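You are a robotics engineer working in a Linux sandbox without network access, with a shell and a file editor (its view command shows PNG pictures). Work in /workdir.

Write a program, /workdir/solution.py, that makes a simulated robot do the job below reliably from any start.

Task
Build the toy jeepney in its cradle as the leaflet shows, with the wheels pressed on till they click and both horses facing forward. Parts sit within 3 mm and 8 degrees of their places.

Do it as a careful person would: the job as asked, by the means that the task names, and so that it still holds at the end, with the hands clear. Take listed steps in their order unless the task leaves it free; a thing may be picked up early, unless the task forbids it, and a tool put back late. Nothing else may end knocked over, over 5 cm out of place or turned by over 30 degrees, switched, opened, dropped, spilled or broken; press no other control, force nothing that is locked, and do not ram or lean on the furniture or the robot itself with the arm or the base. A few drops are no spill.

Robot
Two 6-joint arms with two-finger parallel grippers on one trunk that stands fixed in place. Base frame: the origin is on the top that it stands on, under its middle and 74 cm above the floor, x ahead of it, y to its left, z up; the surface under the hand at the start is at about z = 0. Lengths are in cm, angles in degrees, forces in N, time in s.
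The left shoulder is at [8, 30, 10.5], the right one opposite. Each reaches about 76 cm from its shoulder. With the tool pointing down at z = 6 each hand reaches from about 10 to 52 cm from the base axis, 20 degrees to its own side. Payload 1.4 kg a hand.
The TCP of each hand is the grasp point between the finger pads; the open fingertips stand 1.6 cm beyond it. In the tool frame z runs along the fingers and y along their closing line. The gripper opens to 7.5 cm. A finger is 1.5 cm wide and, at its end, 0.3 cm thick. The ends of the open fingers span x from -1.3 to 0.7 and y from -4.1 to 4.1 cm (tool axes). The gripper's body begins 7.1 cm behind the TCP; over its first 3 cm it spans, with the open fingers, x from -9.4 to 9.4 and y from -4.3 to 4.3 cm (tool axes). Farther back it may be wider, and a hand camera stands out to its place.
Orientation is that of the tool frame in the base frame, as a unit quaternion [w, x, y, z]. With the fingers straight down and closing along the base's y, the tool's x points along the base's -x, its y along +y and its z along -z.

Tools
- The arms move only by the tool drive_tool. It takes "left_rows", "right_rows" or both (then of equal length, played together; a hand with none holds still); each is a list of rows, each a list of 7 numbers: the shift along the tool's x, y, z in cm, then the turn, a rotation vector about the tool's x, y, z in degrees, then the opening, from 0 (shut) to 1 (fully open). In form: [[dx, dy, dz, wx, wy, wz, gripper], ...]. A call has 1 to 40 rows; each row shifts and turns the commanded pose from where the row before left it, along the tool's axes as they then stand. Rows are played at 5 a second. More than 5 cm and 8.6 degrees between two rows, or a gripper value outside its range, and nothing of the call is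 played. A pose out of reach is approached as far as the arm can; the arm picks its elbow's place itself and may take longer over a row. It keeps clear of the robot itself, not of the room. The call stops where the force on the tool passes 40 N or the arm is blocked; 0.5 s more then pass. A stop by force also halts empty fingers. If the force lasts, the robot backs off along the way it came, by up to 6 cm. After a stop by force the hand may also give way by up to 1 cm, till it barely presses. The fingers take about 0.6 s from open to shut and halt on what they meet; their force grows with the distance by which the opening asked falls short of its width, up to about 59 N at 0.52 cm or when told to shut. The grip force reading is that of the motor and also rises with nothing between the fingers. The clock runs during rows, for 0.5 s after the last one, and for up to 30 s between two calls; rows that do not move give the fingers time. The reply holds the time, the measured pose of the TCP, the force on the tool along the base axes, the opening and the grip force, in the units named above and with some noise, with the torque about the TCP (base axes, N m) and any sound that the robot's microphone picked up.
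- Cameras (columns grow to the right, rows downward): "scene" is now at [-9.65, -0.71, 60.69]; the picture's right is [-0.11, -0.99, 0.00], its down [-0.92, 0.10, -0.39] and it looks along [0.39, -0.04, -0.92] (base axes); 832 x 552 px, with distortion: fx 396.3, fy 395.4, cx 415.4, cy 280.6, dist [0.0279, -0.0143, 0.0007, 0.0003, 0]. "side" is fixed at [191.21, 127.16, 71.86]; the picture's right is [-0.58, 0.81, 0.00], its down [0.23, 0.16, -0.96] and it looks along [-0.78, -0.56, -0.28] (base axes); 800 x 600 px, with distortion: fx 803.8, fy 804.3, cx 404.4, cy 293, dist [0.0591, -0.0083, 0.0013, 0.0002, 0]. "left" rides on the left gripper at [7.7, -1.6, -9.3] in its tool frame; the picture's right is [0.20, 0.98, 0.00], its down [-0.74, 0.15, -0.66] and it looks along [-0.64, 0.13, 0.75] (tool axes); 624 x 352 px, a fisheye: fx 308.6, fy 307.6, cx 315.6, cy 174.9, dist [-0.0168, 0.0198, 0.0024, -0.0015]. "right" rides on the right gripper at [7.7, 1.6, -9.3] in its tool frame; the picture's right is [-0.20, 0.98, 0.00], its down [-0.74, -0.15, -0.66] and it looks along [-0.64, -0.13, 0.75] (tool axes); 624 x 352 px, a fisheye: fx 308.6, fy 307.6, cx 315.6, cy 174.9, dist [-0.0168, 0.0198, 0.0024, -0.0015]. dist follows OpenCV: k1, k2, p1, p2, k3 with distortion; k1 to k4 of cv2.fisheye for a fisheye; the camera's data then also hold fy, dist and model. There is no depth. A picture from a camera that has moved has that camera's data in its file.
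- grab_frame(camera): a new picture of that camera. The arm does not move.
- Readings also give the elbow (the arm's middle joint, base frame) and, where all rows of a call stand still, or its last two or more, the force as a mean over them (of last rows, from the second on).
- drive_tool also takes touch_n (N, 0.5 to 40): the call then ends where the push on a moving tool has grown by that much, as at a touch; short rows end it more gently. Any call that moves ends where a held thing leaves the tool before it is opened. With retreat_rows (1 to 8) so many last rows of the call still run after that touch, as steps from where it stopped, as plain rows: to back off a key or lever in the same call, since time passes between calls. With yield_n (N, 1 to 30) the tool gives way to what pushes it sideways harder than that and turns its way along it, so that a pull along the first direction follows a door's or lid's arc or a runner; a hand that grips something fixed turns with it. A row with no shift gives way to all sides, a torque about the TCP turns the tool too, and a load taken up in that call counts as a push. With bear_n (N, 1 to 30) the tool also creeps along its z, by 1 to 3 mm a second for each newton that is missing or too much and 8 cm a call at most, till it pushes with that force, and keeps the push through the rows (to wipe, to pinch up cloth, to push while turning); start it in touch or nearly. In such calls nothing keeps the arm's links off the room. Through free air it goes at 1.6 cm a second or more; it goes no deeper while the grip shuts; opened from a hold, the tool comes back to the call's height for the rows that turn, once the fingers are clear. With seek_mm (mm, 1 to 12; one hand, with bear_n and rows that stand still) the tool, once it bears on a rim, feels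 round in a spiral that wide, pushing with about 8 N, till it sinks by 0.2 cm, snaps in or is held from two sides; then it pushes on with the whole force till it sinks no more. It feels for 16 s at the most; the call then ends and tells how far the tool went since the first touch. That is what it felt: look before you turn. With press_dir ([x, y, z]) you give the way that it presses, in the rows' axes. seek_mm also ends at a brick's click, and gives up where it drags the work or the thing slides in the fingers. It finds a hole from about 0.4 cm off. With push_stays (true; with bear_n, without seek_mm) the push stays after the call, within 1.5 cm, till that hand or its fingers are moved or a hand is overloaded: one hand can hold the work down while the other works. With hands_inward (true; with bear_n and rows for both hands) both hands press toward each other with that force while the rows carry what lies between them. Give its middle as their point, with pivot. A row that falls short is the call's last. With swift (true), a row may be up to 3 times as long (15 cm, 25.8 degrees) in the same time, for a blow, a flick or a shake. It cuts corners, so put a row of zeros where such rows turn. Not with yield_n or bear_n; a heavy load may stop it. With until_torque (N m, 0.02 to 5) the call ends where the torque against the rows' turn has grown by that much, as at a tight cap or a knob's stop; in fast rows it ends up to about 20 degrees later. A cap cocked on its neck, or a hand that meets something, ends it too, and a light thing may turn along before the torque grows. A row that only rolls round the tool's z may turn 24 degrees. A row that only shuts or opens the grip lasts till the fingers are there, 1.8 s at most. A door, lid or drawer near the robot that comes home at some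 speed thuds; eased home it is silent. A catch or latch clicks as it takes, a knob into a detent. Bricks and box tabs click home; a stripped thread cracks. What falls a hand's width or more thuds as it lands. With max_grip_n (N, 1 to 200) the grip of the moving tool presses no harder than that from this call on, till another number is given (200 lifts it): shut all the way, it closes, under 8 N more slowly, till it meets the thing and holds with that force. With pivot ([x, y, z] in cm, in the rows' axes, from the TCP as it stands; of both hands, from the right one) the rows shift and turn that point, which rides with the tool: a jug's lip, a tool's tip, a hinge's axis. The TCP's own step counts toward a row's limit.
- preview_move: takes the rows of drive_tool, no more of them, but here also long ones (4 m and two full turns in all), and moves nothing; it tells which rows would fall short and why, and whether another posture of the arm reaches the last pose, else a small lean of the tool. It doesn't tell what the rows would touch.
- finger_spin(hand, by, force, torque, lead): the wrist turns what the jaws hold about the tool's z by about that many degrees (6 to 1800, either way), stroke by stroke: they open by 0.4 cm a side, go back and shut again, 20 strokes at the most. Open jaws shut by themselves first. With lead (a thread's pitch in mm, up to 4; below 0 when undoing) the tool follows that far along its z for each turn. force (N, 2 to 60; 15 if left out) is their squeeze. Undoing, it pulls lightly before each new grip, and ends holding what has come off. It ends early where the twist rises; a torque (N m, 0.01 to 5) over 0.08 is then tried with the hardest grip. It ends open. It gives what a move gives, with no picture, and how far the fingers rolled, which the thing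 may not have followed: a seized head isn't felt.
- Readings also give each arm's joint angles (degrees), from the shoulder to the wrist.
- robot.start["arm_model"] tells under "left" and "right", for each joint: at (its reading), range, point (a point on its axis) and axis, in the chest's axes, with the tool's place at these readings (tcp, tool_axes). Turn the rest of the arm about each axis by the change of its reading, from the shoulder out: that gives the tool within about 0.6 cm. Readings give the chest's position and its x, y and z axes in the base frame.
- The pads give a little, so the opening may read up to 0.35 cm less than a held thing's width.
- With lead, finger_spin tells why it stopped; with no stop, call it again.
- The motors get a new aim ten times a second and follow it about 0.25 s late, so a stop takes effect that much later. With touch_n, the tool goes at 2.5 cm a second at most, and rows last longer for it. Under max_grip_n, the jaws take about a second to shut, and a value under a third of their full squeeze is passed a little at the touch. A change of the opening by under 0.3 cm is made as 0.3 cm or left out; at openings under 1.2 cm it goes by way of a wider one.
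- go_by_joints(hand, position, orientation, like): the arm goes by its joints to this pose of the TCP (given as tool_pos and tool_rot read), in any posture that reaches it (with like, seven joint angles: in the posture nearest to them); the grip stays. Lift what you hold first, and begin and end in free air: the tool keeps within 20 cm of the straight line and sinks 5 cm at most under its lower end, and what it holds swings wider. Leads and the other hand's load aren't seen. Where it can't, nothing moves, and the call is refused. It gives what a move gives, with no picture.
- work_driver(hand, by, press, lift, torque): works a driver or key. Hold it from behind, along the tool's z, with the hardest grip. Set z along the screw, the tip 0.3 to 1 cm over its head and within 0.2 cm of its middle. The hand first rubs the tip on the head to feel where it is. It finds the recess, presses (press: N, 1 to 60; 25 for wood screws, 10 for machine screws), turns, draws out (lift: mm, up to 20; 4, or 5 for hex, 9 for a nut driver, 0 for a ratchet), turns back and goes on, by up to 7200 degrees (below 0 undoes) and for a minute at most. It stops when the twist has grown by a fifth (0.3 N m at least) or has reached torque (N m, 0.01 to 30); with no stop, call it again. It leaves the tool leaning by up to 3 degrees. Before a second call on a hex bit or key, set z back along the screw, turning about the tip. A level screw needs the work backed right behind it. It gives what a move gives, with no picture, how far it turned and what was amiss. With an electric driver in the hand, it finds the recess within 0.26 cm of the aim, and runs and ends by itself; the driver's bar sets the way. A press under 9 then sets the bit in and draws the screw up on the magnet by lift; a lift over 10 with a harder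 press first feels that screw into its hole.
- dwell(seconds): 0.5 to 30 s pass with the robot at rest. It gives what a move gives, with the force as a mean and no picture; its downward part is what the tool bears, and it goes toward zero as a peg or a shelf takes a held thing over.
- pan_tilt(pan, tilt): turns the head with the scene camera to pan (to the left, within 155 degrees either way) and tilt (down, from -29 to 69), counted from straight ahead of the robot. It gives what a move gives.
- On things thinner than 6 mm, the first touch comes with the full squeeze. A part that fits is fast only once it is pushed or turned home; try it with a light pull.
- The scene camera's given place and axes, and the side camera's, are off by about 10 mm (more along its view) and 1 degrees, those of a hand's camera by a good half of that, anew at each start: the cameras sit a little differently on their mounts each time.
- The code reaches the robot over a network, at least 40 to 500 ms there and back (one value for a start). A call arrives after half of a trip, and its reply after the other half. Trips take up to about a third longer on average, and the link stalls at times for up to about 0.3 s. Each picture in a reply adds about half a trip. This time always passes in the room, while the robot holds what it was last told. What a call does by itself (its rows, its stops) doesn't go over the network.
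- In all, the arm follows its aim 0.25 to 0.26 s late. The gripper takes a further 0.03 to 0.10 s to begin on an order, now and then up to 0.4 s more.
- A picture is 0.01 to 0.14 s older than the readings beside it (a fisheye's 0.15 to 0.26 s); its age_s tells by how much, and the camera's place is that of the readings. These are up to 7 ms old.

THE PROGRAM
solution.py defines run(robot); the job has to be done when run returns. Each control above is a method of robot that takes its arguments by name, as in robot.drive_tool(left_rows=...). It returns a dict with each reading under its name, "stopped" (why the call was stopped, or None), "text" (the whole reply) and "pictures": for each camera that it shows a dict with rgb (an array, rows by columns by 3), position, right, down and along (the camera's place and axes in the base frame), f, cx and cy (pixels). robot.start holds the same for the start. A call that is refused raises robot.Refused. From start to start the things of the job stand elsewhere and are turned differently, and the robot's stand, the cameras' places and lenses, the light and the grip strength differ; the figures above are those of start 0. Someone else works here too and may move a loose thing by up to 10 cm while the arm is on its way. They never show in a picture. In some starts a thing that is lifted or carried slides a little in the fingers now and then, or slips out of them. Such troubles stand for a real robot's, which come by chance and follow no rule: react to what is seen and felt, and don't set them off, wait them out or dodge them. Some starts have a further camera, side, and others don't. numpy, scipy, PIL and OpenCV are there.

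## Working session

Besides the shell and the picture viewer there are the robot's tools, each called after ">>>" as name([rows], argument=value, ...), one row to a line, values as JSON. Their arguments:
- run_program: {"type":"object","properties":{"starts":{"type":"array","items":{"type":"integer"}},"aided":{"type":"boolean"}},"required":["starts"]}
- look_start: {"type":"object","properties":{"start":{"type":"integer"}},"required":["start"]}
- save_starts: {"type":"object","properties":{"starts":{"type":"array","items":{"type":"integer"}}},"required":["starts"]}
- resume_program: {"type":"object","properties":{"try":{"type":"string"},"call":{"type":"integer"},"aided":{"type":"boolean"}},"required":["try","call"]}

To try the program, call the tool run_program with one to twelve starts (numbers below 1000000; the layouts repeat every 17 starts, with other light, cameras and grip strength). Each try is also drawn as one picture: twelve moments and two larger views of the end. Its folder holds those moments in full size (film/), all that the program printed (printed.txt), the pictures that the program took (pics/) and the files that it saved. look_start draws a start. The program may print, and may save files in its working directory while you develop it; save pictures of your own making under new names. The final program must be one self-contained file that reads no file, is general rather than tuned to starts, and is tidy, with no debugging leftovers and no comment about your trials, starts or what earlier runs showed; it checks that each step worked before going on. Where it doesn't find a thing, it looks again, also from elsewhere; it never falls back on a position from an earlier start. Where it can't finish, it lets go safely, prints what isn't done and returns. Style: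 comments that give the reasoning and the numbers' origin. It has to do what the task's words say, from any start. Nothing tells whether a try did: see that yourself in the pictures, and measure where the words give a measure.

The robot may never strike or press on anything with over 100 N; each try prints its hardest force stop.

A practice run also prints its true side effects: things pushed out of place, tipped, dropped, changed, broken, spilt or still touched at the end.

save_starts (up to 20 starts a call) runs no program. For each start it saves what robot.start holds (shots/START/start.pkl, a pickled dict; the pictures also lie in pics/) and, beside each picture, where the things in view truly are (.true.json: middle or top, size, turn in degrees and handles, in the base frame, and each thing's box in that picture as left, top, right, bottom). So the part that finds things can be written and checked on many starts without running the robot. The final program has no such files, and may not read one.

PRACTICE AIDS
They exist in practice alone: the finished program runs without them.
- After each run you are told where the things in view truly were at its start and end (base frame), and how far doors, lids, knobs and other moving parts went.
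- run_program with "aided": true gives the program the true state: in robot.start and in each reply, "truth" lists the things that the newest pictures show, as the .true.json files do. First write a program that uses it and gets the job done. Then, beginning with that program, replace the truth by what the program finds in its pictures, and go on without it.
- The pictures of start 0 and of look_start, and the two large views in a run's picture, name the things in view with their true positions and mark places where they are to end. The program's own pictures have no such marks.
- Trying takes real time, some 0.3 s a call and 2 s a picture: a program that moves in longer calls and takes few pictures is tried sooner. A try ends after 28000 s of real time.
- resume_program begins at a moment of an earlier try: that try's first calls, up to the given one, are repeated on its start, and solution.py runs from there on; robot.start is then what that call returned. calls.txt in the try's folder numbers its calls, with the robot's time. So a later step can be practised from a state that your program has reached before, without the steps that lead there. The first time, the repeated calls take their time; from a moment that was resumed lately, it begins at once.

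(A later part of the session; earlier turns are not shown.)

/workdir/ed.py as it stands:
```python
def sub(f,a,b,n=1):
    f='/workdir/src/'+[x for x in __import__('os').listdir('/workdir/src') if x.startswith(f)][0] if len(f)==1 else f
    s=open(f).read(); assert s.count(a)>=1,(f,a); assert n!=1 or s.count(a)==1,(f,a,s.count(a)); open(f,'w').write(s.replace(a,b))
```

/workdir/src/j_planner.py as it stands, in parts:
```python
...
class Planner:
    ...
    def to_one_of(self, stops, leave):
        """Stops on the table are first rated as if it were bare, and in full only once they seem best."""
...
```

```bash
cd /workdir && cat fake.py && cat devrun.py && cat sol_main.py && cat build.py
```

```text
# rendering fake robot, for logic bugs only
from devrun import *
import devrun
RGB={TABLE:(182,200,184),BLACK:(30,30,32),CHROME:(170,172,176),WOOD:(200,160,105),RED:(190,40,40),YELLOW:(225,190,50),BLUE:(45,75,170),GREEN:(40,130,70),ANY:(120,120,120),FINGER:(40,40,42),PAPER:(225,215,195),LIGHT:(200,200,200),CREAM:(225,190,50)}
RGB=np.array([RGB[k] for k in range(13)],float)
BACK={v:k for k,v in NAMES.items()}
class Sim:
    class Refused(Exception): pass
    def __init__(s,k,seed=0,slip=0,move=0):
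        s.start=pickle.load(open(f'/workdir/shots/{k}/start.pkl','rb')); s.W=W=true_world(k); s.rng=g=np.random.default_rng(seed+100*k); s.slip,s.move=slip,move
        s.cmd={h:quaternion_pose(s.start,h) for h in W.hands}; s.read=dict(s.cmd); s.t=0; s.events=[]; s.F={h:np.zeros(3) for h in W.hands}; s.snapped=set(); s.heard=''
        for h,H in W.hands.items():
            H.errors[:18]=g.normal(size=18)*np.sqrt(np.diag(W.belief.cov)[H.slot][:18])*.7; H.q=H.links.inverse(s.cmd[h])[0][0]; H.width=7.5
            H.camera.local=H.camera.local@twist(g.normal(size=6)*spread(.3,.4))
        x,y=np.meshgrid(np.arange(624.),np.arange(352.)); s.px=np.stack([x,y],-1).reshape(-1,2); s.rays={h:H.lens.rays(s.px) for h,H in W.hands.items()}
        by=lambda k:[t for t in W.things if t.kind==k]; C=by('chassis')[0]; s.C=C; s.seats=[]
        for sd in SIDES:
            s.seats+=[('wheel',C,flat(x,sd*5.05,(1-sd)*np.pi/2,3),np.array([0,sd,0])) for x in AXLES_X]+[('bench',C,shift(5.7,sd*1.95,DECK),UP),('panel',C,shift(4.2,sd*3.54,DECK),UP),('horse',by('bonnet')[0],shift(-1.79,sd*1.6,3.31),UP)]
            b=by('left board' if sd>0 else 'right board')[0]; s.seats+=[(k,b,T,UP) for k,T,_ in board_slots(sd)]
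        s.seats+=[('windscreen',C,shift(-4.41,0,DECK),UP),('bonnet',C,shift(-8.76,0,DECK),UP),('roof',C,shift(3.3,0,10.41),UP),('sign',by('roof')[0],shift(-7.08,0,1.16),UP)]
    def ev(s,*a): m=' '.join(map(str,a)); s.events.append(f'{s.t:.0f}:'+m); log('   SIM',m)
    def held(s,H): return next((t for t in s.W.things if t.holder is H),None)
    def near_seat(s,p,P):
        for k,h,L,way in s.seats:
            if k!=p.kind: continue
            S=h.pose@L; w=h.pose[:3,:3]@way; d=(P-S)[:3,3]; gap=d@w; lat=np.linalg.norm(d-gap*w)
            if k=='panel' and lat<1: lat=abs(d@S[:3,1]); gap-=7.4*abs(P[2,0])*(abs(P[2,0])<.2)
            if lat<.8 and -1.5<gap<(1.05 if way[2]==0 else .8): return h,L,w,gap,lat
    def drop(s,p,why):
        P=p.pose; m=apply(P,p.shape.centre); p.holder=None; g=s.rng
        for r in range(200):
            RS=[(0,0,0)]+TUMBLED.get(p.kind,[]); turn=RS[g.integers(len(RS))]; T=flat(*(m[:2]+g.normal(size=2)*(1+r/10)),g.uniform(0,7))@resting(p.kind,turn); sk=apply(T,p.shape.skin)
            if gaps(sk,np.zeros(len(sk)),s.W.bodies([p])).min()>.2: break
        p.local=T; s.ev(why,p.kind,turn)
    def row(s,h,r):
        H=s.W.hands[h]; s.cmd[h]=T=s.cmd[h]@twist(np.r_[r[:3],np.array(r[3:6])*DEG]); p=s.held(H); s.F[h]=np.zeros(3)
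        if np.abs(r[:6]).max()>1e-4: s.lag=twist(s.rng.normal(size=6)*spread(.03,.1))
        T=T@s.lag; (q,),(room,)=H.links.inverse(T)
        if room<-.1 and s.t>getattr(s,'lim',-9)+8: s.lim=s.t; s.ev('LIMIT',f'{room:.2f}')
        if p:
            if getattr(p,'touch',None):
                T0,w,axle,fl=p.touch; push=-(apply(T,PAD)-apply(T0,PAD))@w
                if push>0:
                    s.F[h]=w*push*(4 if axle else 25)
                    if axle and fl==.1 and push*4>14 and p not in s.snapped: s.snapped.add(p); s.heard='heard: snap'; T0=shift(-.1*w)@T0; p.touch=(T0,w,axle,0)
                    T=T0; (q,),_=H.links.inverse(T)
                else: p.touch=None
            ns=None if getattr(p,'touch',None) else s.near_seat(p,H.pose_at(q)@p.local)
            if ns:
                hh,L,w,gap,lat=ns; axle=abs(w[2])<.5; floor=(1.0 if axle else .75) if lat>(.25 if axle else .2) and not getattr(p,'inside',0) else (.1 if axle and p not in s.snapped else 0)
                p.inside=floor<.5
                if gap<floor:
                    push=(floor-gap); T=shift(push*w)@T; s.F[h]=w*push*(4 if axle else 25); (q,),_=H.links.inverse(T); p.touch=(T,w,axle,floor)
            elif not getattr(p,'touch',None): p.inside=0
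        elif H.width<.3:
            tips=np.array([(x,y,1.6) for x in(-.68,.54) for y in(-.29,.29)]); X=H.pose_at(q)
            for t in s.W.things:
                if t.kind in FACES and t.holder is None:
                    tp=apply(X,tips); tp=tp[tp[:,2].argmin()]; d=t.shape.cast(apply(inv(t.pose),tp+10*UP),-t.pose[2:3,:3])[0][0]
                    if getattr(t,'under',None) is not None and tp[2]<t.under[2]: t.local=shift((tp-t.under)*(1,1,0))@t.local; t.under[:2]=tp[:2]
                    elif d<10: t.under=tp+(10-d)*UP
                    else: t.under=None
                    if t.under is not None: T=shift((t.under[2]-tp[2])*UP)@T; (q,),_=H.links.inverse(T)
        H.q=q; s.read[h]=T; want=r[6]*7.5
        if p and getattr(p,'board',None):
            b,L=p.board; X=p.pose@inv(L)
            if p.pose[2,3]>1.2: p.board=None
            elif np.linalg.norm((X-b.local)[:2,3])>.3: b.local=flat(*X[:2,3],yaw_of(X))
        if p:
            if want>H.width+.1:
                P=p.pose; ns=s.near_seat(p,P)
                if ns and (ns[4]<.3 or p in s.snapped):
                    hh,L=ns[:2]; E=inv(hh.pose@L)@P; p.holder=hh; p.local=L if p.kind=='wheel' and E[1,1]>0 else L@flat(0,0,np.pi*(E[0,0]<0 if p.kind!='wheel' else 1))
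                elif apply(P,p.shape.a)[:,2].min()<.4:
                    k=np.abs(P[2,:3]).argmax(); n=P[:3,k]*np.sign(P[2,k]); Rm=rot(np.cross(n,UP))@P[:3,:3]; p.holder=None; p.local=pose(Rm,(*P[:2,3],-(p.shape.a@Rm[2]).min()))
                else: s.drop(p,'LET FALL')
                H.width=want
            elif s.slip and s.rng.random()<s.slip and not getattr(p,'inside',0): s.drop(p,'slip'); H.width=0
        else:
            if want<H.width-.3:
                X=H.pose
                for t in s.W.things:
                    if t.kind in FACES and t.holder not in s.W.hands.values():
                        L=inv(t.pose)@X; d=[min(t.shape.cast(apply(L,PAD+o+(0,sd*H.width/2,0)),-sd*L[None,:3,1])[0][0] for o in np.array([(0,0,0),(.4,0,.4),(-.4,0,.4),(0,0,-.8),(-1,0,-.8)])) for sd in SIDES]
                        if max(d)<H.width and H.width-sum(d)>want:
                            want=H.width-sum(d); Lc=shift(0,(d[1]-d[0])/2,0)@inv(L)
                            if t.kind!='wheel':
                                k=np.abs(Lc[1,:3]).argmax(); n=Lc[:3,k]*np.sign(Lc[1,k]); a=np.cross(n,[0,1,0]); a=unit(a)*np.arcsin(np.linalg.norm(a)); Lc=shift(PAD)@pose(rot(a))@shift(-PAD)@Lc; want=min((f[1] for f in FACES[t.kind]+EDGES.get(t.kind,[])),key=lambda w:abs(w-want))
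                            t.board=(t.holder,t.local) if t.kind=='panel' and t.holder is not None and t.holder.kind.endswith('board') else None
                            t.holder=H; t.local=Lc; t.inside=1; t.touch=None; break
            H.width=want
        p=s.held(H); c,rad=arm_balls(H,q[None],H.width); near=[t for t in s.W.things if t is not p]
        if np.abs(r[:6]).max()>1e-3:
            if p: c=np.concatenate([c,apply(p.pose,p.shape.skin)[None]],1); rad=np.r_[rad,np.full(len(p.shape.skin),-.25)]
            for t in near:
                g=gaps(c[0],rad,[(t.shape,t.pose)]).min()
                if g<-.2 and s.t>getattr(t,'hit',-9)+8: t.hit=s.t; s.ev('HIT',t.kind,f'{g:.1f}')
        if s.move and s.rng.random()<s.move:
            c=[t for t in s.W.things if t.holder is None and t.kind in FACES and np.linalg.norm(t.pose[:3,3]-H.pose[:3,3])>20]
            if c:
                t=c[s.rng.integers(len(c))]; T=shift(*s.rng.uniform(-7,7,2),0)@t.local@flat(0,0,s.rng.normal()*.3*(t.local[2,2]>.9)); sk=apply(T,t.shape.skin)
                if gaps(sk,np.zeros(len(sk)),s.W.bodies([t])).min()>1 and np.linalg.norm(T[:3,3]-H.links.foot)<55: t.local=T; s.ev('moved',t.kind)
    lag=np.eye(4)
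    def truth(s): return [dict(name=BACK.get(t.kind,'parts board'),centre=[*(apply(t.pose,t.shape.centre) if t.kind!='chassis' else [*t.pose[:2,3],3.8])],yaw=yaw_of(t.pose)/DEG) for t in s.W.things]
    def drive_tool(s,**a):
        s.heard=''
        for h in s.cmd:
            for r in a.get(h+'_rows',[]):
                assert np.linalg.norm(r[:3])<=5 and np.linalg.norm(r[3:6])<=8.6; s.row(h,r); s.t+=.2
        s.t+=.7; o={'stopped':None,'clock':s.t,'text':s.heard}
        for h,T in s.read.items(): o.update({h+'_tool_pos':T[:3,3],h+'_tool_rot':np.roll(Rotation.from_matrix(T[:3,:3]).as_quat(),1),h+'_width':round(s.W.hands[h].width,2),h+'_ft_force':s.F[h]})
        return o
    def grab_frame(s,camera):
        H=s.W.hands[camera]; rays=s.rays[camera]; sc=s.W.scene(H); out=[]; Rm=H.camera.pose[:3,:3]
        for part in np.array_split(rays,8):
            d,who,col,n=cast(sc,part); sh=np.where(who<0,1,.68+.32*np.abs(n@Rm.T@unit(np.array([.35,.2,.9])))); out.append(RGB[col]*sh[:,None])
        im=cv2.GaussianBlur(np.vstack(out).reshape(352,624,3),(0,0),.8)+s.rng.normal(size=(352,624,3))*2; s.t+=.5
        return {'text':'taken','truth':s.truth(),'pictures':{camera:dict(s.start['pictures'][camera],rgb=im.clip(0,255).astype(np.uint8))}}
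    def report(s):
        bad=[k for k,h,L,w in s.seats if not h.kind.endswith('board') and not any(t.holder is h and t.kind==k and np.abs(t.local-L)[:3,3].max()<.1 and (k in LOOK_ALIKE_TURNED and k!='panel' and k!='windscreen' or np.abs(t.local-L).max()<.1) for t in s.W.things)]
        return 'OK' if not bad else 'MISSING '+','.join(bad)
if __name__=='__main__':
    o=dict(a.split('=') for a in sys.argv[1:] if '=' in a)
    for k in [int(a) for a in sys.argv[1:] if '=' not in a]:
        d=f'/tmp/fk/{k}'; os.system(f'rm -rf {d}; mkdir -p {d}'); os.chdir(d); S=Sim(k%17,k//17,float(o.get('slip',0)),float(o.get('move',0))); t0=time.time()
        try: main(S,eval(o.get('steps','None')))
        except Exception: traceback.print_exc()
        import resource
        print(k,S.report(),f'{time.time()-t0:.0f}s robot {S.t:.0f}s rss {resource.getrusage(0).ru_maxrss//1024}MB',' | '.join(S.events)[:600],flush=True)
"""Development harness: logging, overlays, checkpoints."""
import load,pickle,time,os,traceback
from load import *
class Rec:
    def __init__(s,robot): s.r=robot; s.start=robot.start; s.Refused=robot.Refused; s.n=0; s.t0=time.time(); s.limit=1e18; s.truth={}; s.clock=0; s.f=open('rec.pkl','wb'); s.note(robot.start); pickle.dump(('start',None,robot.start),s.f)
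    def note(s,r):
        s.clock=r.get('clock',s.clock)
        if 'truth' in r: s.truth=r['truth']
    def __getattr__(s,k):
        if k.startswith('__'): raise AttributeError(k)
        def call(**a):
            if time.time()>s.limit or os.path.exists('/workdir/STOP'): raise TimeUp
            r=getattr(s.r,k)(**a); s.n+=1; s.note(r); pickle.dump((k,a,r),s.f); s.f.flush(); return r
        return call
LOG=None; R=None
def log(*a): print(*a,file=LOG,flush=True)
def f(v,n=2): return ' '.join(f'{x:.{n}f}' for x in np.ravel(v))
def fT(T): d=untwist(T); return f(d[:3])+' | '+f(d[3:]/DEG,1)
TRK=[]; AT={}
def vs_truth(B,things):
    """believed minus true middle, in the chassis frame"""
    ch=[t for t in R.truth if 'chassis' in t['name']]
    if ch: R.ch=ch[0]
    if not things or 'ch' not in R.__dict__: return ''
    C=flat(*R.ch['centre'][:2],R.ch['yaw']*DEG); th=things[0]; c=[t for t in R.truth if NAMES.get(t['name'])==th.kind]
    if not c or not th.known: return ''
    p=apply(inv(B.chassis.pose)@th.pose,th.shape.centre)-(B.chassis.shape.centre[0],0,0); t=min(c,key=lambda t:np.linalg.norm(apply(inv(C),t['centre'])-p))
    return '|| true '+f(apply(inv(C),t['centre']),1)+f" yaw {t['yaw']-R.ch['yaw']:.0f} err "+f(p-apply(inv(C),t['centre']))+('' if R.ch['centre'][2]==3.8 else f" CHASSIS z {R.ch['centre'][2]}")
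def hook(what,*a):
    t=f'{R.n:4d} {R.clock:6.1f} {(time.time()-R.t0)/60:5.1f}m'
    if what=='play':
        arm,rows,o=a; r=arm.reply; n=arm.name; extra=[l for l in r['text'].split('\n') if not l.startswith(('left','right','clock','chest','head','truth'))]
        log(t,n[0],f'rows {len(rows)}',{k:v for k,v in o.items() if k!='press_dir'} or '','lag',fT(inv(arm.reading)@arm.command),'F',f(r[n+'_ft_force'],0),'w',arm.width,r['stopped'] or '',' '.join(extra)[:300])
    elif what=='track':
        W,shot,th,m,found=a
        if m.length: TRK.append(f"{getattr(th,'kind','hand')}{'' if found else '!'} {m.score:.2f}/{m.surprise:.1f}/{m.length:.0f}")
    elif what=='look':
        B,shot,things,found=a; log(t,'  look',', '.join(TRK),vs_truth(B,things)); TRK.clear()
        pickle.dump((shot.view.image.clip(0,255).astype(np.uint8),shot.hand.lens,[(sh.solids,T) for sh,T in B.world.scene(shot.hand)]),open(f'o{R.n:04d}.pkl','wb'))
    elif what=='fit':
        W,shot,th,m,place=a; log(t,'  fit',th.kind,f(m.lying[:2,3],0),f'{yaw_of(m.lying)/DEG:.0f} {m.score:.2f}/{m.evidence:.1f}')
    elif what=='move':
        B,m=a; TRK.clear(); log(t,'MOVE',m.part.kind,m.hand.name,f'cost {m.cost:.1f}','grip',fT(m.grip),'skew',f(rotvec(m.skew[:3,:3])/DEG,0),'to',getattr(m.seat and m.seat.holder,'kind','table'))
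    elif what=='gripped':
        B,arm,m=a; log(t,'  gripped',arm.width,'of',m.width,'off',fT(inv(m.part.pose@m.grip@m.skew)@arm.hand.pose))
    elif what in('seated','hover','peck'):
        B,arm,seat=a; log(t,'  '+what,fT(inv(seat_pose(seat))@arm.load.pose),*(['aim',f(B.aside@seat_pose(seat)[:3,:3])] if what=='peck' else []),'in hand',fT(arm.load.local))
    elif what=='step':
        B,k=a; save(B,k)
        if k in AT: AT[k](B)
    elif what=='left':
        B,part,seat=a; log(t,'  LEFT',part.kind,fT(inv(seat_pose(seat))@part.pose))
    else: log(t,'  ',what,*[x if isinstance(x,(str,int)) else f(x) for x in a if isinstance(x,(str,int,float,np.ndarray))])
def begin(robot):
    global LOG,R
    LOG=open('log.txt','w'); R=Rec(robot); TR['hook']=hook; return R
def save(B,name):
    for a in B.arms.values(): a.robot=None; a.reply={k:v for k,v in a.reply.items() if k not in('pictures','truth')}
    pickle.dump((B,R.n),open(f'ck_{name}.pkl','wb')); log('CHECKPOINT',name,'call',R.n)
    for a in B.arms.values(): a.robot=R
def restore(path):
    B,R.n=pickle.load(open(path,'rb'))
    for a in B.arms.values(): a.robot=R
    return B
class TimeUp(BaseException): pass
def main(robot,order=None,minutes=1e9):
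    R=begin(robot); R.limit=time.time()+60*minutes
    try:
        if order is None: load.run(R)
        else: B=Builder(R); B.survey(); steps=B.steps()
        for k in order or ():
            if callable(k): k(B); continue
            part,seat=steps[k]; save(B,k)
            try: B.mount(part)
            except Exception as e:
                log(traceback.format_exc()); print(k,part.kind,repr(e))
                if not isinstance(e,Setback) or any(a.load for a in B.arms.values()): break
    except TimeUp: print('time up')
    except Exception: log(traceback.format_exc()); print(traceback.format_exc())
    log('END real',time.time()-R.t0,'cpu',time.process_time())
_route=Space.route
def _dbg(S,a,b,*x):
    r=_route(S,a,b,*x)
    if r is None:
        log('NOWAY',S.hand.name,a/DEG,b/DEG,'clear',S.clearance(np.array([a,b])),'room',S.hand.links.room(np.array([a,b]))/DEG,'\n exits',S.clearance(np.array(S.exits(a))),S.clearance(np.array(S.exits(b))),S.hand.pose_at(a)[:3,3],S.hand.pose_at(b)[:3,3])
        c,rad=arm_balls(S.hand,np.array([a,b]),S.width,S.load)
        for sh,T in S.bodies:
            g=[gaps(x,rad,[(sh,T)]) for x in c]
            if min(map(min,g))<1: log('   near',[k for k,v in SHAPES.items() if v is sh],[f'{x.min():.2f} ball {x.argmin()}/{len(x)}' for x in g])
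    return r
Space.route=_dbg
import sys,os; sys.path.insert(0,'/workdir')
os.environ['OMP_NUM_THREADS']=os.environ['OPENBLAS_NUM_THREADS']='1'
import devrun,load
from devrun import *
cv2.setNumThreads(1)
def run(robot):
    main(robot,None,100)
"""src/*.py -> one self-contained file without the trace lines"""
import glob,re,sys,ast
text=''.join(open(f).read() for f in sorted(glob.glob('/workdir/src/*.py')))
text=re.sub(r'^ *trace\(.*\)\n','',text,flags=re.M); ast.parse(text); assert 'trace("' not in text
open(sys.argv[1] if len(sys.argv)>1 else '/workdir/solution.py','w').write(text); print(text.count('\n'),'lines; longest',max(map(len,text.split('\n'))))
```

```bash
cd /workdir
python - <<'E'
from ed import sub
sub('fake.py',"if t.kind=='panel' and t.holder is not None","if t.kind=='windscreen' and t.holder is not None")
E
grep -n "def board_slots" -A14 src/b_kit.py; cat src/j_planner.py
```

```text
31:def board_slots(side):
32-    """Kind, place and half opening of the slots in the parts board on that side of the chassis."""
33-    def slot(kind, x, y, degrees, z, half):
34-        return kind, flat(x, side * y, degrees * DEG, z), half
35-    hub_out = 0 if side > 0 else 180
36-    return [slot("wheel", -8.5, -4.0, hub_out, 3.0, (1.76, 0.84)), slot("wheel", 0, -4.0, hub_out, 3.0, (1.76, 0.84)),
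37-            slot("panel", -4.0, 4.0, 0, BOARD_TOP, (7.66, 0.49)),
38-            slot("horse", 9.55, 4.8, 90 * side, BOARD_TOP, (0.48, 1.04)),
39-            slot("windscreen" if side > 0 else "sign", 9.5, -3.0, 0, BOARD_TOP, (0.5, 3.2 if side > 0 else 2.74))]
40-
41-
42-def board_solids(side):
43-    solids = [box(-12.42, 12.42, -6.43, 6.43, 0, BOARD_TOP, WOOD)]
44-    for _, T, half in board_slots(side):
45-        solids += socket(*T[:2, 3], *half, WALL, BOARD_TOP, 1.52, WOOD, WOOD)


# ----------------------------------------------------------------------------------------------
# Planning the next move of a part: straight to its seat, or by way of one or two stops, where
# it gets another grip or another hand. Costs are in about the risk of a tilt of 40 degrees.
# ----------------------------------------------------------------------------------------------
Move = collections.namedtuple("Move", "cost part hand grip width skew opening seat")

# Beyond the reach of a square grip, the fingers may close askew: the part then leans over and turns
# on the spot (degrees) into line with the pads. A slot lets it lean, but its board would turn too.
SKEWS = sorted((abs(lean) / 4 + abs(turn) / 8, lean, turn)
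               for lean in (0, -8, 8, -16, 16) for turn in (0, -5, 5, -10, 10, -20, 20, -30, 30, -45, 45))
TURN_IN_SLOT, STOP_COST = 10, 5
SIGHT = np.array([-0.6, 0, 0.8])        # from the hand's camera to the pads, in the tool frame
# The cost of standing a part upright on the table, where it may tip over.
TOP_HEAVY = {"wheel": 4, "panel": 4, "windscreen": 4, "horse": 3}


class Planner:
    def __init__(self, world, part, without=(), keep_off=(), failed=()):
        """`without` are things taken to be gone; stops are to be far from the places `keep_off`;
        grips and stops like those of the `failed` moves are dearer."""
        self.world, self.part, self.without, self.keep_off = world, part, [part, *without], keep_off
        self.grips, self.hands = Grips(part), list(world.hands.values())
        self.spaces = [Space(world, hand, OPEN, self.without, other_parked=True) for hand in self.hands]
        self.grips.keep_clear_of([thing for thing in world.things if thing.known and thing.holder is part])
        self.take, self.skew, self.opening = map(np.array, zip(*map(self.takes, self.spaces)))
        self.shunned, self.failed = np.zeros(self.take.shape), [move for move in failed if move.part is part]
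        for move in self.failed:
            unlike = np.linalg.norm((self.grips.pose - move.grip) * (3, 3, 3, 1), axis=(1, 2))
            self.shunned[self.hands.index(move.hand)] += 4 * ramp(unlike, 3, 1)
        if not isinstance(part.holder, Hand):
            self.take, self.shunned = self.take + self.shunned, 0

    def costs(self, space, T, spare=SPARE_TO_TAKE, way_out=LIFT):
        return pose_costs(space, T @ self.grips.pose, self.grips.width + spare, way_out)

    def takes(self, space):
        """For each grip, the cost of taking the part where it is, and the skew and opening for that."""
        grips, part = self.grips, self.part
        cost, skews, openings = np.full(len(grips.cost), np.inf), grips.pose.copy(), grips.width.copy()
        if isinstance(part.holder, Hand):
            cost[0] = 0 if part.holder is space.hand else np.inf
            return cost, skews, openings
        X = part.pose @ grips.pose
        # In a slot, the part has to lean about its foot, or it would push the board along.
        lever = (X[:, 2] @ np.r_[PAD, 1] - part.pose[2, 3] - 0.4) * (part.holder is not None)
        for extra, lean, turn in SKEWS[:1] if part.kind == "wheel" else SKEWS:
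            if part.holder is not None:
                extra += abs(turn) / 3 if abs(turn) <= TURN_IN_SLOT else np.inf
            # What costs much more than the best take can't win, not even if it spares a stop.
            i = np.flatnonzero((np.minimum(cost, cost.min() + STOP_COST + 3) > extra + grips.cost) & (X[:, 2, 2] < -0.3))
            if len(i):
                skew = skewed(X[i], lean, turn, lever[i])
                spare = SPARE_TO_TAKE + np.hypot(lean, turn) / 14 + np.round(2 * lever[i] * np.sin(abs(lean) * DEG), 1)
                opening = np.minimum(grips.width[i] + spare, OPEN)
                new = extra + grips.cost[i] + pose_costs(space, X[i] @ skew, opening, LIFT)
                for k in np.flatnonzero(new < cost[i]):
                    if not extra or straddles(part.shape, grips.pose[i[k]] @ skew[k], opening[k]):
                        cost[i[k]], skews[i[k]], openings[i[k]] = new[k], skew[k], opening[k]
        return cost, skews, openings

    def leaves(self, seat):
        """For each hand and grip, the cost of setting the part into the seat."""
        strays = [(thing.shape, thing.pose) for thing in self.world.things
                  if thing.known and thing.holder is None and thing not in self.without and thing.kind in FACES]
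        swept = np.vstack([apply(shift(out * way_out_of(seat)) @ seat_pose(seat), self.part.shape.skin) for out in (0, 0.7, 1.4)])
        if gaps(swept, np.zeros(len(swept)), strays).min() < 0.6:
            return np.full(self.take.shape, np.inf)
        return self.grips.best_in_family(self.poor_view(seat) + np.array([
            self.costs(space, seat_pose(seat), SPARE_TO_LEAVE, way_out_of(seat)) for space in self.spaces]))

    def poor_view(self, seat):
        """A camera that looks level can't tell how far the part is from a slot or a peg below it.
        That is worst for a bench, which has to meet two pegs at once."""
        sight = (seat_pose(seat) @ self.grips.pose)[:, 2, :3] @ SIGHT
        weight = 0 if seat.holder is None else {"wheel": 0, "bench": 10}.get(self.part.kind, 5)
        return weight * ramp(-sight, 0.5, 0.1)

    def best(self, total, seat):
        h, k = np.unravel_index(total.argmin(), total.shape)
        return Move(total[h, k], self.part, self.hands[h], self.grips.pose[k], self.grips.width[k],
                    self.skew[h, k], self.opening[h, k], seat)

    def next_move(self, seat):
        leave = self.leaves(seat)
        direct = self.best(self.take + self.shunned + leave, seat)
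        if direct.cost < STOP_COST + 2 or np.isinf(leave.min()):
            return direct
        return min(direct, self.to_stop(leave), key=lambda move: move.cost)

    def to_stop(self, leave=0):
        """The best move to a stop, if it costs `leave` to finish with each hand and grip."""
        move = self.best(self.take + np.inf, None)
        for crowded in (False, True):
            if np.isinf(move.cost) and np.isfinite(self.take.min()):
                move = self.to_one_of(self.slot_stops() + self.table_stops(crowded), leave)
        return move

    def to_one_of(self, stops, leave):
        """Stops on the table are first rated as if it were bare, and in full only once they seem best."""
        if not stops:
            return self.best(self.take + np.inf, None)
        stops, extra = [stop for stop, _ in stops], STOP_COST + np.array([cost for _, cost in stops], float)
        for move in self.failed:
            extra += [2 * (np.linalg.norm((seat_pose(stop) - seat_pose(move.seat))[:3, 3]) < 2) for stop in stops]
        bare = [Space(self.world, hand, OPEN, self.world.things, other_parked=True) for hand in self.hands]

        def rate(stop, spaces):
            return [self.costs(space, seat_pose(stop)) for space in spaces]
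        exact = np.array([stop.holder is not None for stop in stops])
        work = np.array([rate(stop, self.spaces if full else bare) for stop, full in zip(stops, exact)], np.float32)
        unseen = np.array([[self.poor_view(stop)] for stop in stops], np.float32)
        while True:
            down, up = self.grips.best_in_family(work + unseen), work + self.grips.cost
            last = extra + (up + leave).min((1, 2))
            onward = np.minimum(last, extra + (up + (down + last[:, None, None]).min(0)).min((1, 2)))
            total = self.take + down + onward[:, None, None]
            k = total.min((1, 2)).argmin()
            if exact[k] or np.isinf(total[k].min()):
                return self.best(total[k], stops[k])
            work[k], exact[k] = rate(stops[k], self.spaces), True

    def wanted_free(self, place):
        return any(np.linalg.norm(place[:2] - spot[:2]) < 10 + self.part.shape.radius for spot in self.keep_off)

    def slot_stops(self):
        """Empty slots in the boards, either way round. A panel also stands on end in a windscreen's."""
        kind, stops = self.part.kind, []
        for board in (thing for thing in self.world.things if thing.known and thing.kind.endswith("board")):
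            others = [(thing.shape, thing.pose) for thing in self.world.things
                      if thing.known and thing not in (board, self.part)]
            for slot_kind, T, _ in board_slots(1 if board.kind == "left board" else -1):
                ways = [np.eye(4)] * (slot_kind == kind)
                if (slot_kind, kind) == ("windscreen", "panel"):
                    ways = [flat(0, 0, np.pi / 2) @ resting(kind, (0, turn, 0)) for turn in (-90, 90)]
                place = apply(board.pose @ T, [(0, 0, 0.5)])
                if gaps(place, np.zeros(1), others)[0] > 0.8 and not self.wanted_free(place[0]):
                    stops += [(Seat(board, T @ flat(0, 0, yaw) @ way, LIFT), 1) for way in ways for yaw in (0, np.pi)]
        return stops

    def stances(self):
        """The ways of leaving the part on the table, with their costs. One that has tumbled may have
        to be turned over by stages; and at a pinch it is let go of just as it hangs, from close above."""
        part = self.part
        turns = [((0, 0, 0), TOP_HEAVY.get(part.kind, 0))] + [((0, 90, 0), 3)] * (part.kind == "bench")
        if part.kind == "wheel" or part.tumbled:
            turns += [(turn, 1) for turn in TUMBLED.get(part.kind, ())]
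        stances = [(resting(part.kind, turn), cost) for turn, cost in turns]
        if isinstance(part.holder, Hand):
            hanging = rotvec(rot([0, np.pi, 0]) @ part.local[:3, :3]) / DEG
            stances.append((shift(0.6 * UP) @ resting(part.kind, hanging), 15))
        return stances

    def table_stops(self, crowded):
        """Poses on bare table, in the best spots for each hand and for both together. On a crowded
        table more spots are tried, and with less room round them."""
        world, bodies, kind = self.world, self.world.bodies([self.part]), self.part.kind
        spots = np.array([(x, y, 1.0) for x in np.arange(-30, 70, 2) for y in np.arange(-50, 100, 2)])
        spots = spots[world.on_table(spots, 3) & (gaps(spots, np.zeros(len(spots)), bodies) > 2.5)]
        spots = spots[[not self.wanted_free(spot) for spot in spots]]
        elbow_room = cKDTree(np.vstack([apply(T, shape.skin) for shape, T in bodies])).query(spots)[0]
        # A hand works best 25 to 42 cm from its foot, and in front of the head's pole.
        awkward = np.array([np.maximum(np.abs(np.linalg.norm(spots - hand.links.foot, axis=1) - 33.5) - 8.5, 0)
                            for hand in self.hands]) + np.maximum(5 - spots[:, 0], 0)
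        chosen = []
        for weights, count in (((0.5, 0), 5), ((0.5, 0.5), 16 if crowded else 3)):
            merit = np.minimum(elbow_room, 12) - weights @ awkward
            for _ in range(min(count, len(spots))):
                chosen.append(merit.argmax())
                merit[np.linalg.norm(spots - spots[chosen[-1]], axis=1) < 5] -= 3
        skin, yaws = self.part.shape.skin[::3], np.arange(0, 360, 24) * DEG

        def comes_down_freely(T):
            swept = np.vstack([apply(T, skin) + up * UP for up in (0, 3.5)])
            return gaps(swept, np.zeros(len(swept)), bodies).min() > (1 if crowded else 2)
        poses = [(flat(*spots[k, :2], yaw) @ stance, cost) for k in set(chosen) for stance, cost in self.stances()
                 for yaw in (yaws[:1] if kind == "wheel" and abs(stance[2, 1]) > 0.99 else yaws)]
        return [(Seat(None, T, LIFT), cost) for T, cost in poses if comes_down_freely(T)]


# ----------------------------------------------------------------------------------------------
# A part beyond the reach of any grip is drawn nearer. With the hand rolled on its side and nearly
# level, the shut fingers reach 7 cm farther than a grip does. On a flat top they would only slide,
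# as they rub no harder than the table: their sloping underside has to lie on a far edge.
# ----------------------------------------------------------------------------------------------
CELL, CELLS = 0.2, 45       # height maps: cm a cell, and cells to either side of the part's middle
GRID = np.stack(np.meshgrid(*[np.arange(-CELLS, CELLS + 1) * CELL] * 2, 0, indexing="ij"), -1)[:, :, 0]


def height_map(shape, T):
    rays = unit(GRID.reshape(-1, 3) - 1000 * UP)
    depth = shape.cast(apply(inv(T), 1000 * UP), rays @ T[:3, :3])[0]
    return np.maximum(1000 + depth * rays[:, 2], 0).reshape(GRID.shape[:2])


def resting_heights(heights, R):
    """Over each cell: the height of the tool point at which the shut fingers, turned by R, touch
    the part, and where (x, y) they touch it."""
    ring = np.concatenate([np.linspace(a, b, 25) for a, b in itertools.pairwise([(0, -1), (0, 1), (1, 1), (1, -1), (0, -1)])])
    points = np.vstack([np.c_[0.54 + (back - 0.54) * ring[:, 0], outer * ring[:, 1], np.full(len(ring), z)] @ R.T
                        for z in np.arange(1.6, -3, -0.08) for back, _, outer in [finger_section(z)]])
    points = points[np.argsort(points[:, 2])]
    cells, lowest = np.unique(np.rint(points[:, :2] / CELL).astype(int), axis=0, return_index=True)
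    padded, n = np.pad(heights, CELLS), len(heights)
    touching = np.array([padded[i:i + n, j:j + n] - z for (i, j), z in zip(cells + CELLS, points[lowest, 2])], np.float32)
    return touching.max(0), GRID[..., :2] + cells[touching.argmax(0)] * CELL


def chance_of_holding(resting_at, contact, way):
    """For each cell, the chance that the part follows a pull along `way`. The fingers should rise
    squarely along the pull, also if they come down 0.4 cm off, should have no drop beside them, and
    should pull in line with the part's middle. The weights come from a friction model of the parts."""
    slope = np.stack(np.gradient(cv2.blur(resting_at, (3, 3)), CELL), -1)
    rise = slope @ way
    square = rise / (np.linalg.norm(slope, axis=2) + 1e-6)
    merit = (1.3 * square + minimum_filter(square, 5).clip(0, 1) + 3 * minimum_filter(rise, 5).clip(0, 0.25)
             - 1.4 * np.minimum(resting_at - minimum_filter(resting_at, 5), 1)
             - 0.45 * np.abs(contact @ (way[1], -way[0])) - 0.3 * np.maximum(contact @ way, 0))
    return ((minimum_filter(rise, 3) > 0.12) & (minimum_filter(square, 3) > 0.4)) / (1 + np.exp(0.2 - merit))


def plan_drag(world, hand, part, tried):
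    """How many cm nearer the part is likely to come, the tool's pose in the part's frame, and the
    shift to make. It shuns the spots (part's frame) that have been `tried`."""
    middle = apply(part.pose, part.shape.centre)
    frame = flat(*middle[:2], np.arctan2(*(middle - hand.links.foot)[1::-1]))     # x points away from the arm
    heights, skin = height_map(part.shape, inv(frame) @ part.pose), apply(part.pose, part.shape.skin)
    pulls = []
    for turn in np.arange(-60, 61, 15) * DEG:
        way = -np.array([np.cos(turn), np.sin(turn), 0])
        free = [gaps(skin + cm * frame[:3, :3] @ way, np.zeros(len(skin)), world.obstacles([part])).min() > 0.8
                for cm in range(2, 10)]
        length = 1 + np.argmin([*free, False])
        pulls += [length * way] * int(length > 2)
    fresh = np.ones(heights.shape)
    for spot in tried:
        fresh *= 1 - 0.4 * ramp(np.linalg.norm((GRID - apply(inv(frame) @ part.pose, spot))[..., :2], axis=2), 2.5, 1)
    options = []
    for tilt, roll in itertools.product(range(50, 76, 5), (-105, -90, -75, -60, -30, 0, 30, 60, 75, 90, 105)):
        R = hand.links.forward([0, 0, np.pi / 2, (90 - tilt) * DEG, 0, roll * DEG])[0][0, :3, :3]
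        resting_at, contact = resting_heights(heights, R)
        for pull in pulls:
            gain = -pull[0] * chance_of_holding(resting_at, contact, unit(pull[:2])) * fresh
            i, j = np.nonzero(gain > 0.5)
            X = np.tile(pose(R), (len(i), 1, 1))
            X[:, :3, 3] = np.c_[GRID[i, j, :2], resting_at[i, j]]
            room = hand.postures(shift(1.5 * UP) @ frame @ X)[1]
            gain = gain[i, j] * (1 - 0.25 * ramp(room, 8 * DEG, 0)) * (room > 2 * DEG)
            options += [(gain[k], frame @ X[k], frame[:3, :3] @ pull) for k in np.argsort(-gain)[:6:2] if gain[k]]
    space, balls = Space(world, hand, 0, [part], other_parked=True), hand_balls(0, 0)
    for gain, X, pull in sorted(options, key=lambda option: -option[0]):
        q, room = hand.postures(np.array([shift(share * pull) @ X for share in np.linspace(0, 1, 6)]))
        lies_on_it = gaps(apply(shift(0.3 * UP) @ X, balls[:, :3]), balls[:, 3], [(part.shape, part.pose)]).min() < 0
        if room.min() > 1 * DEG and space.clearance(q).min() > 0.45 and not lies_on_it:
            return gain, inv(part.pose) @ X, pull
    return 0, None, None
```

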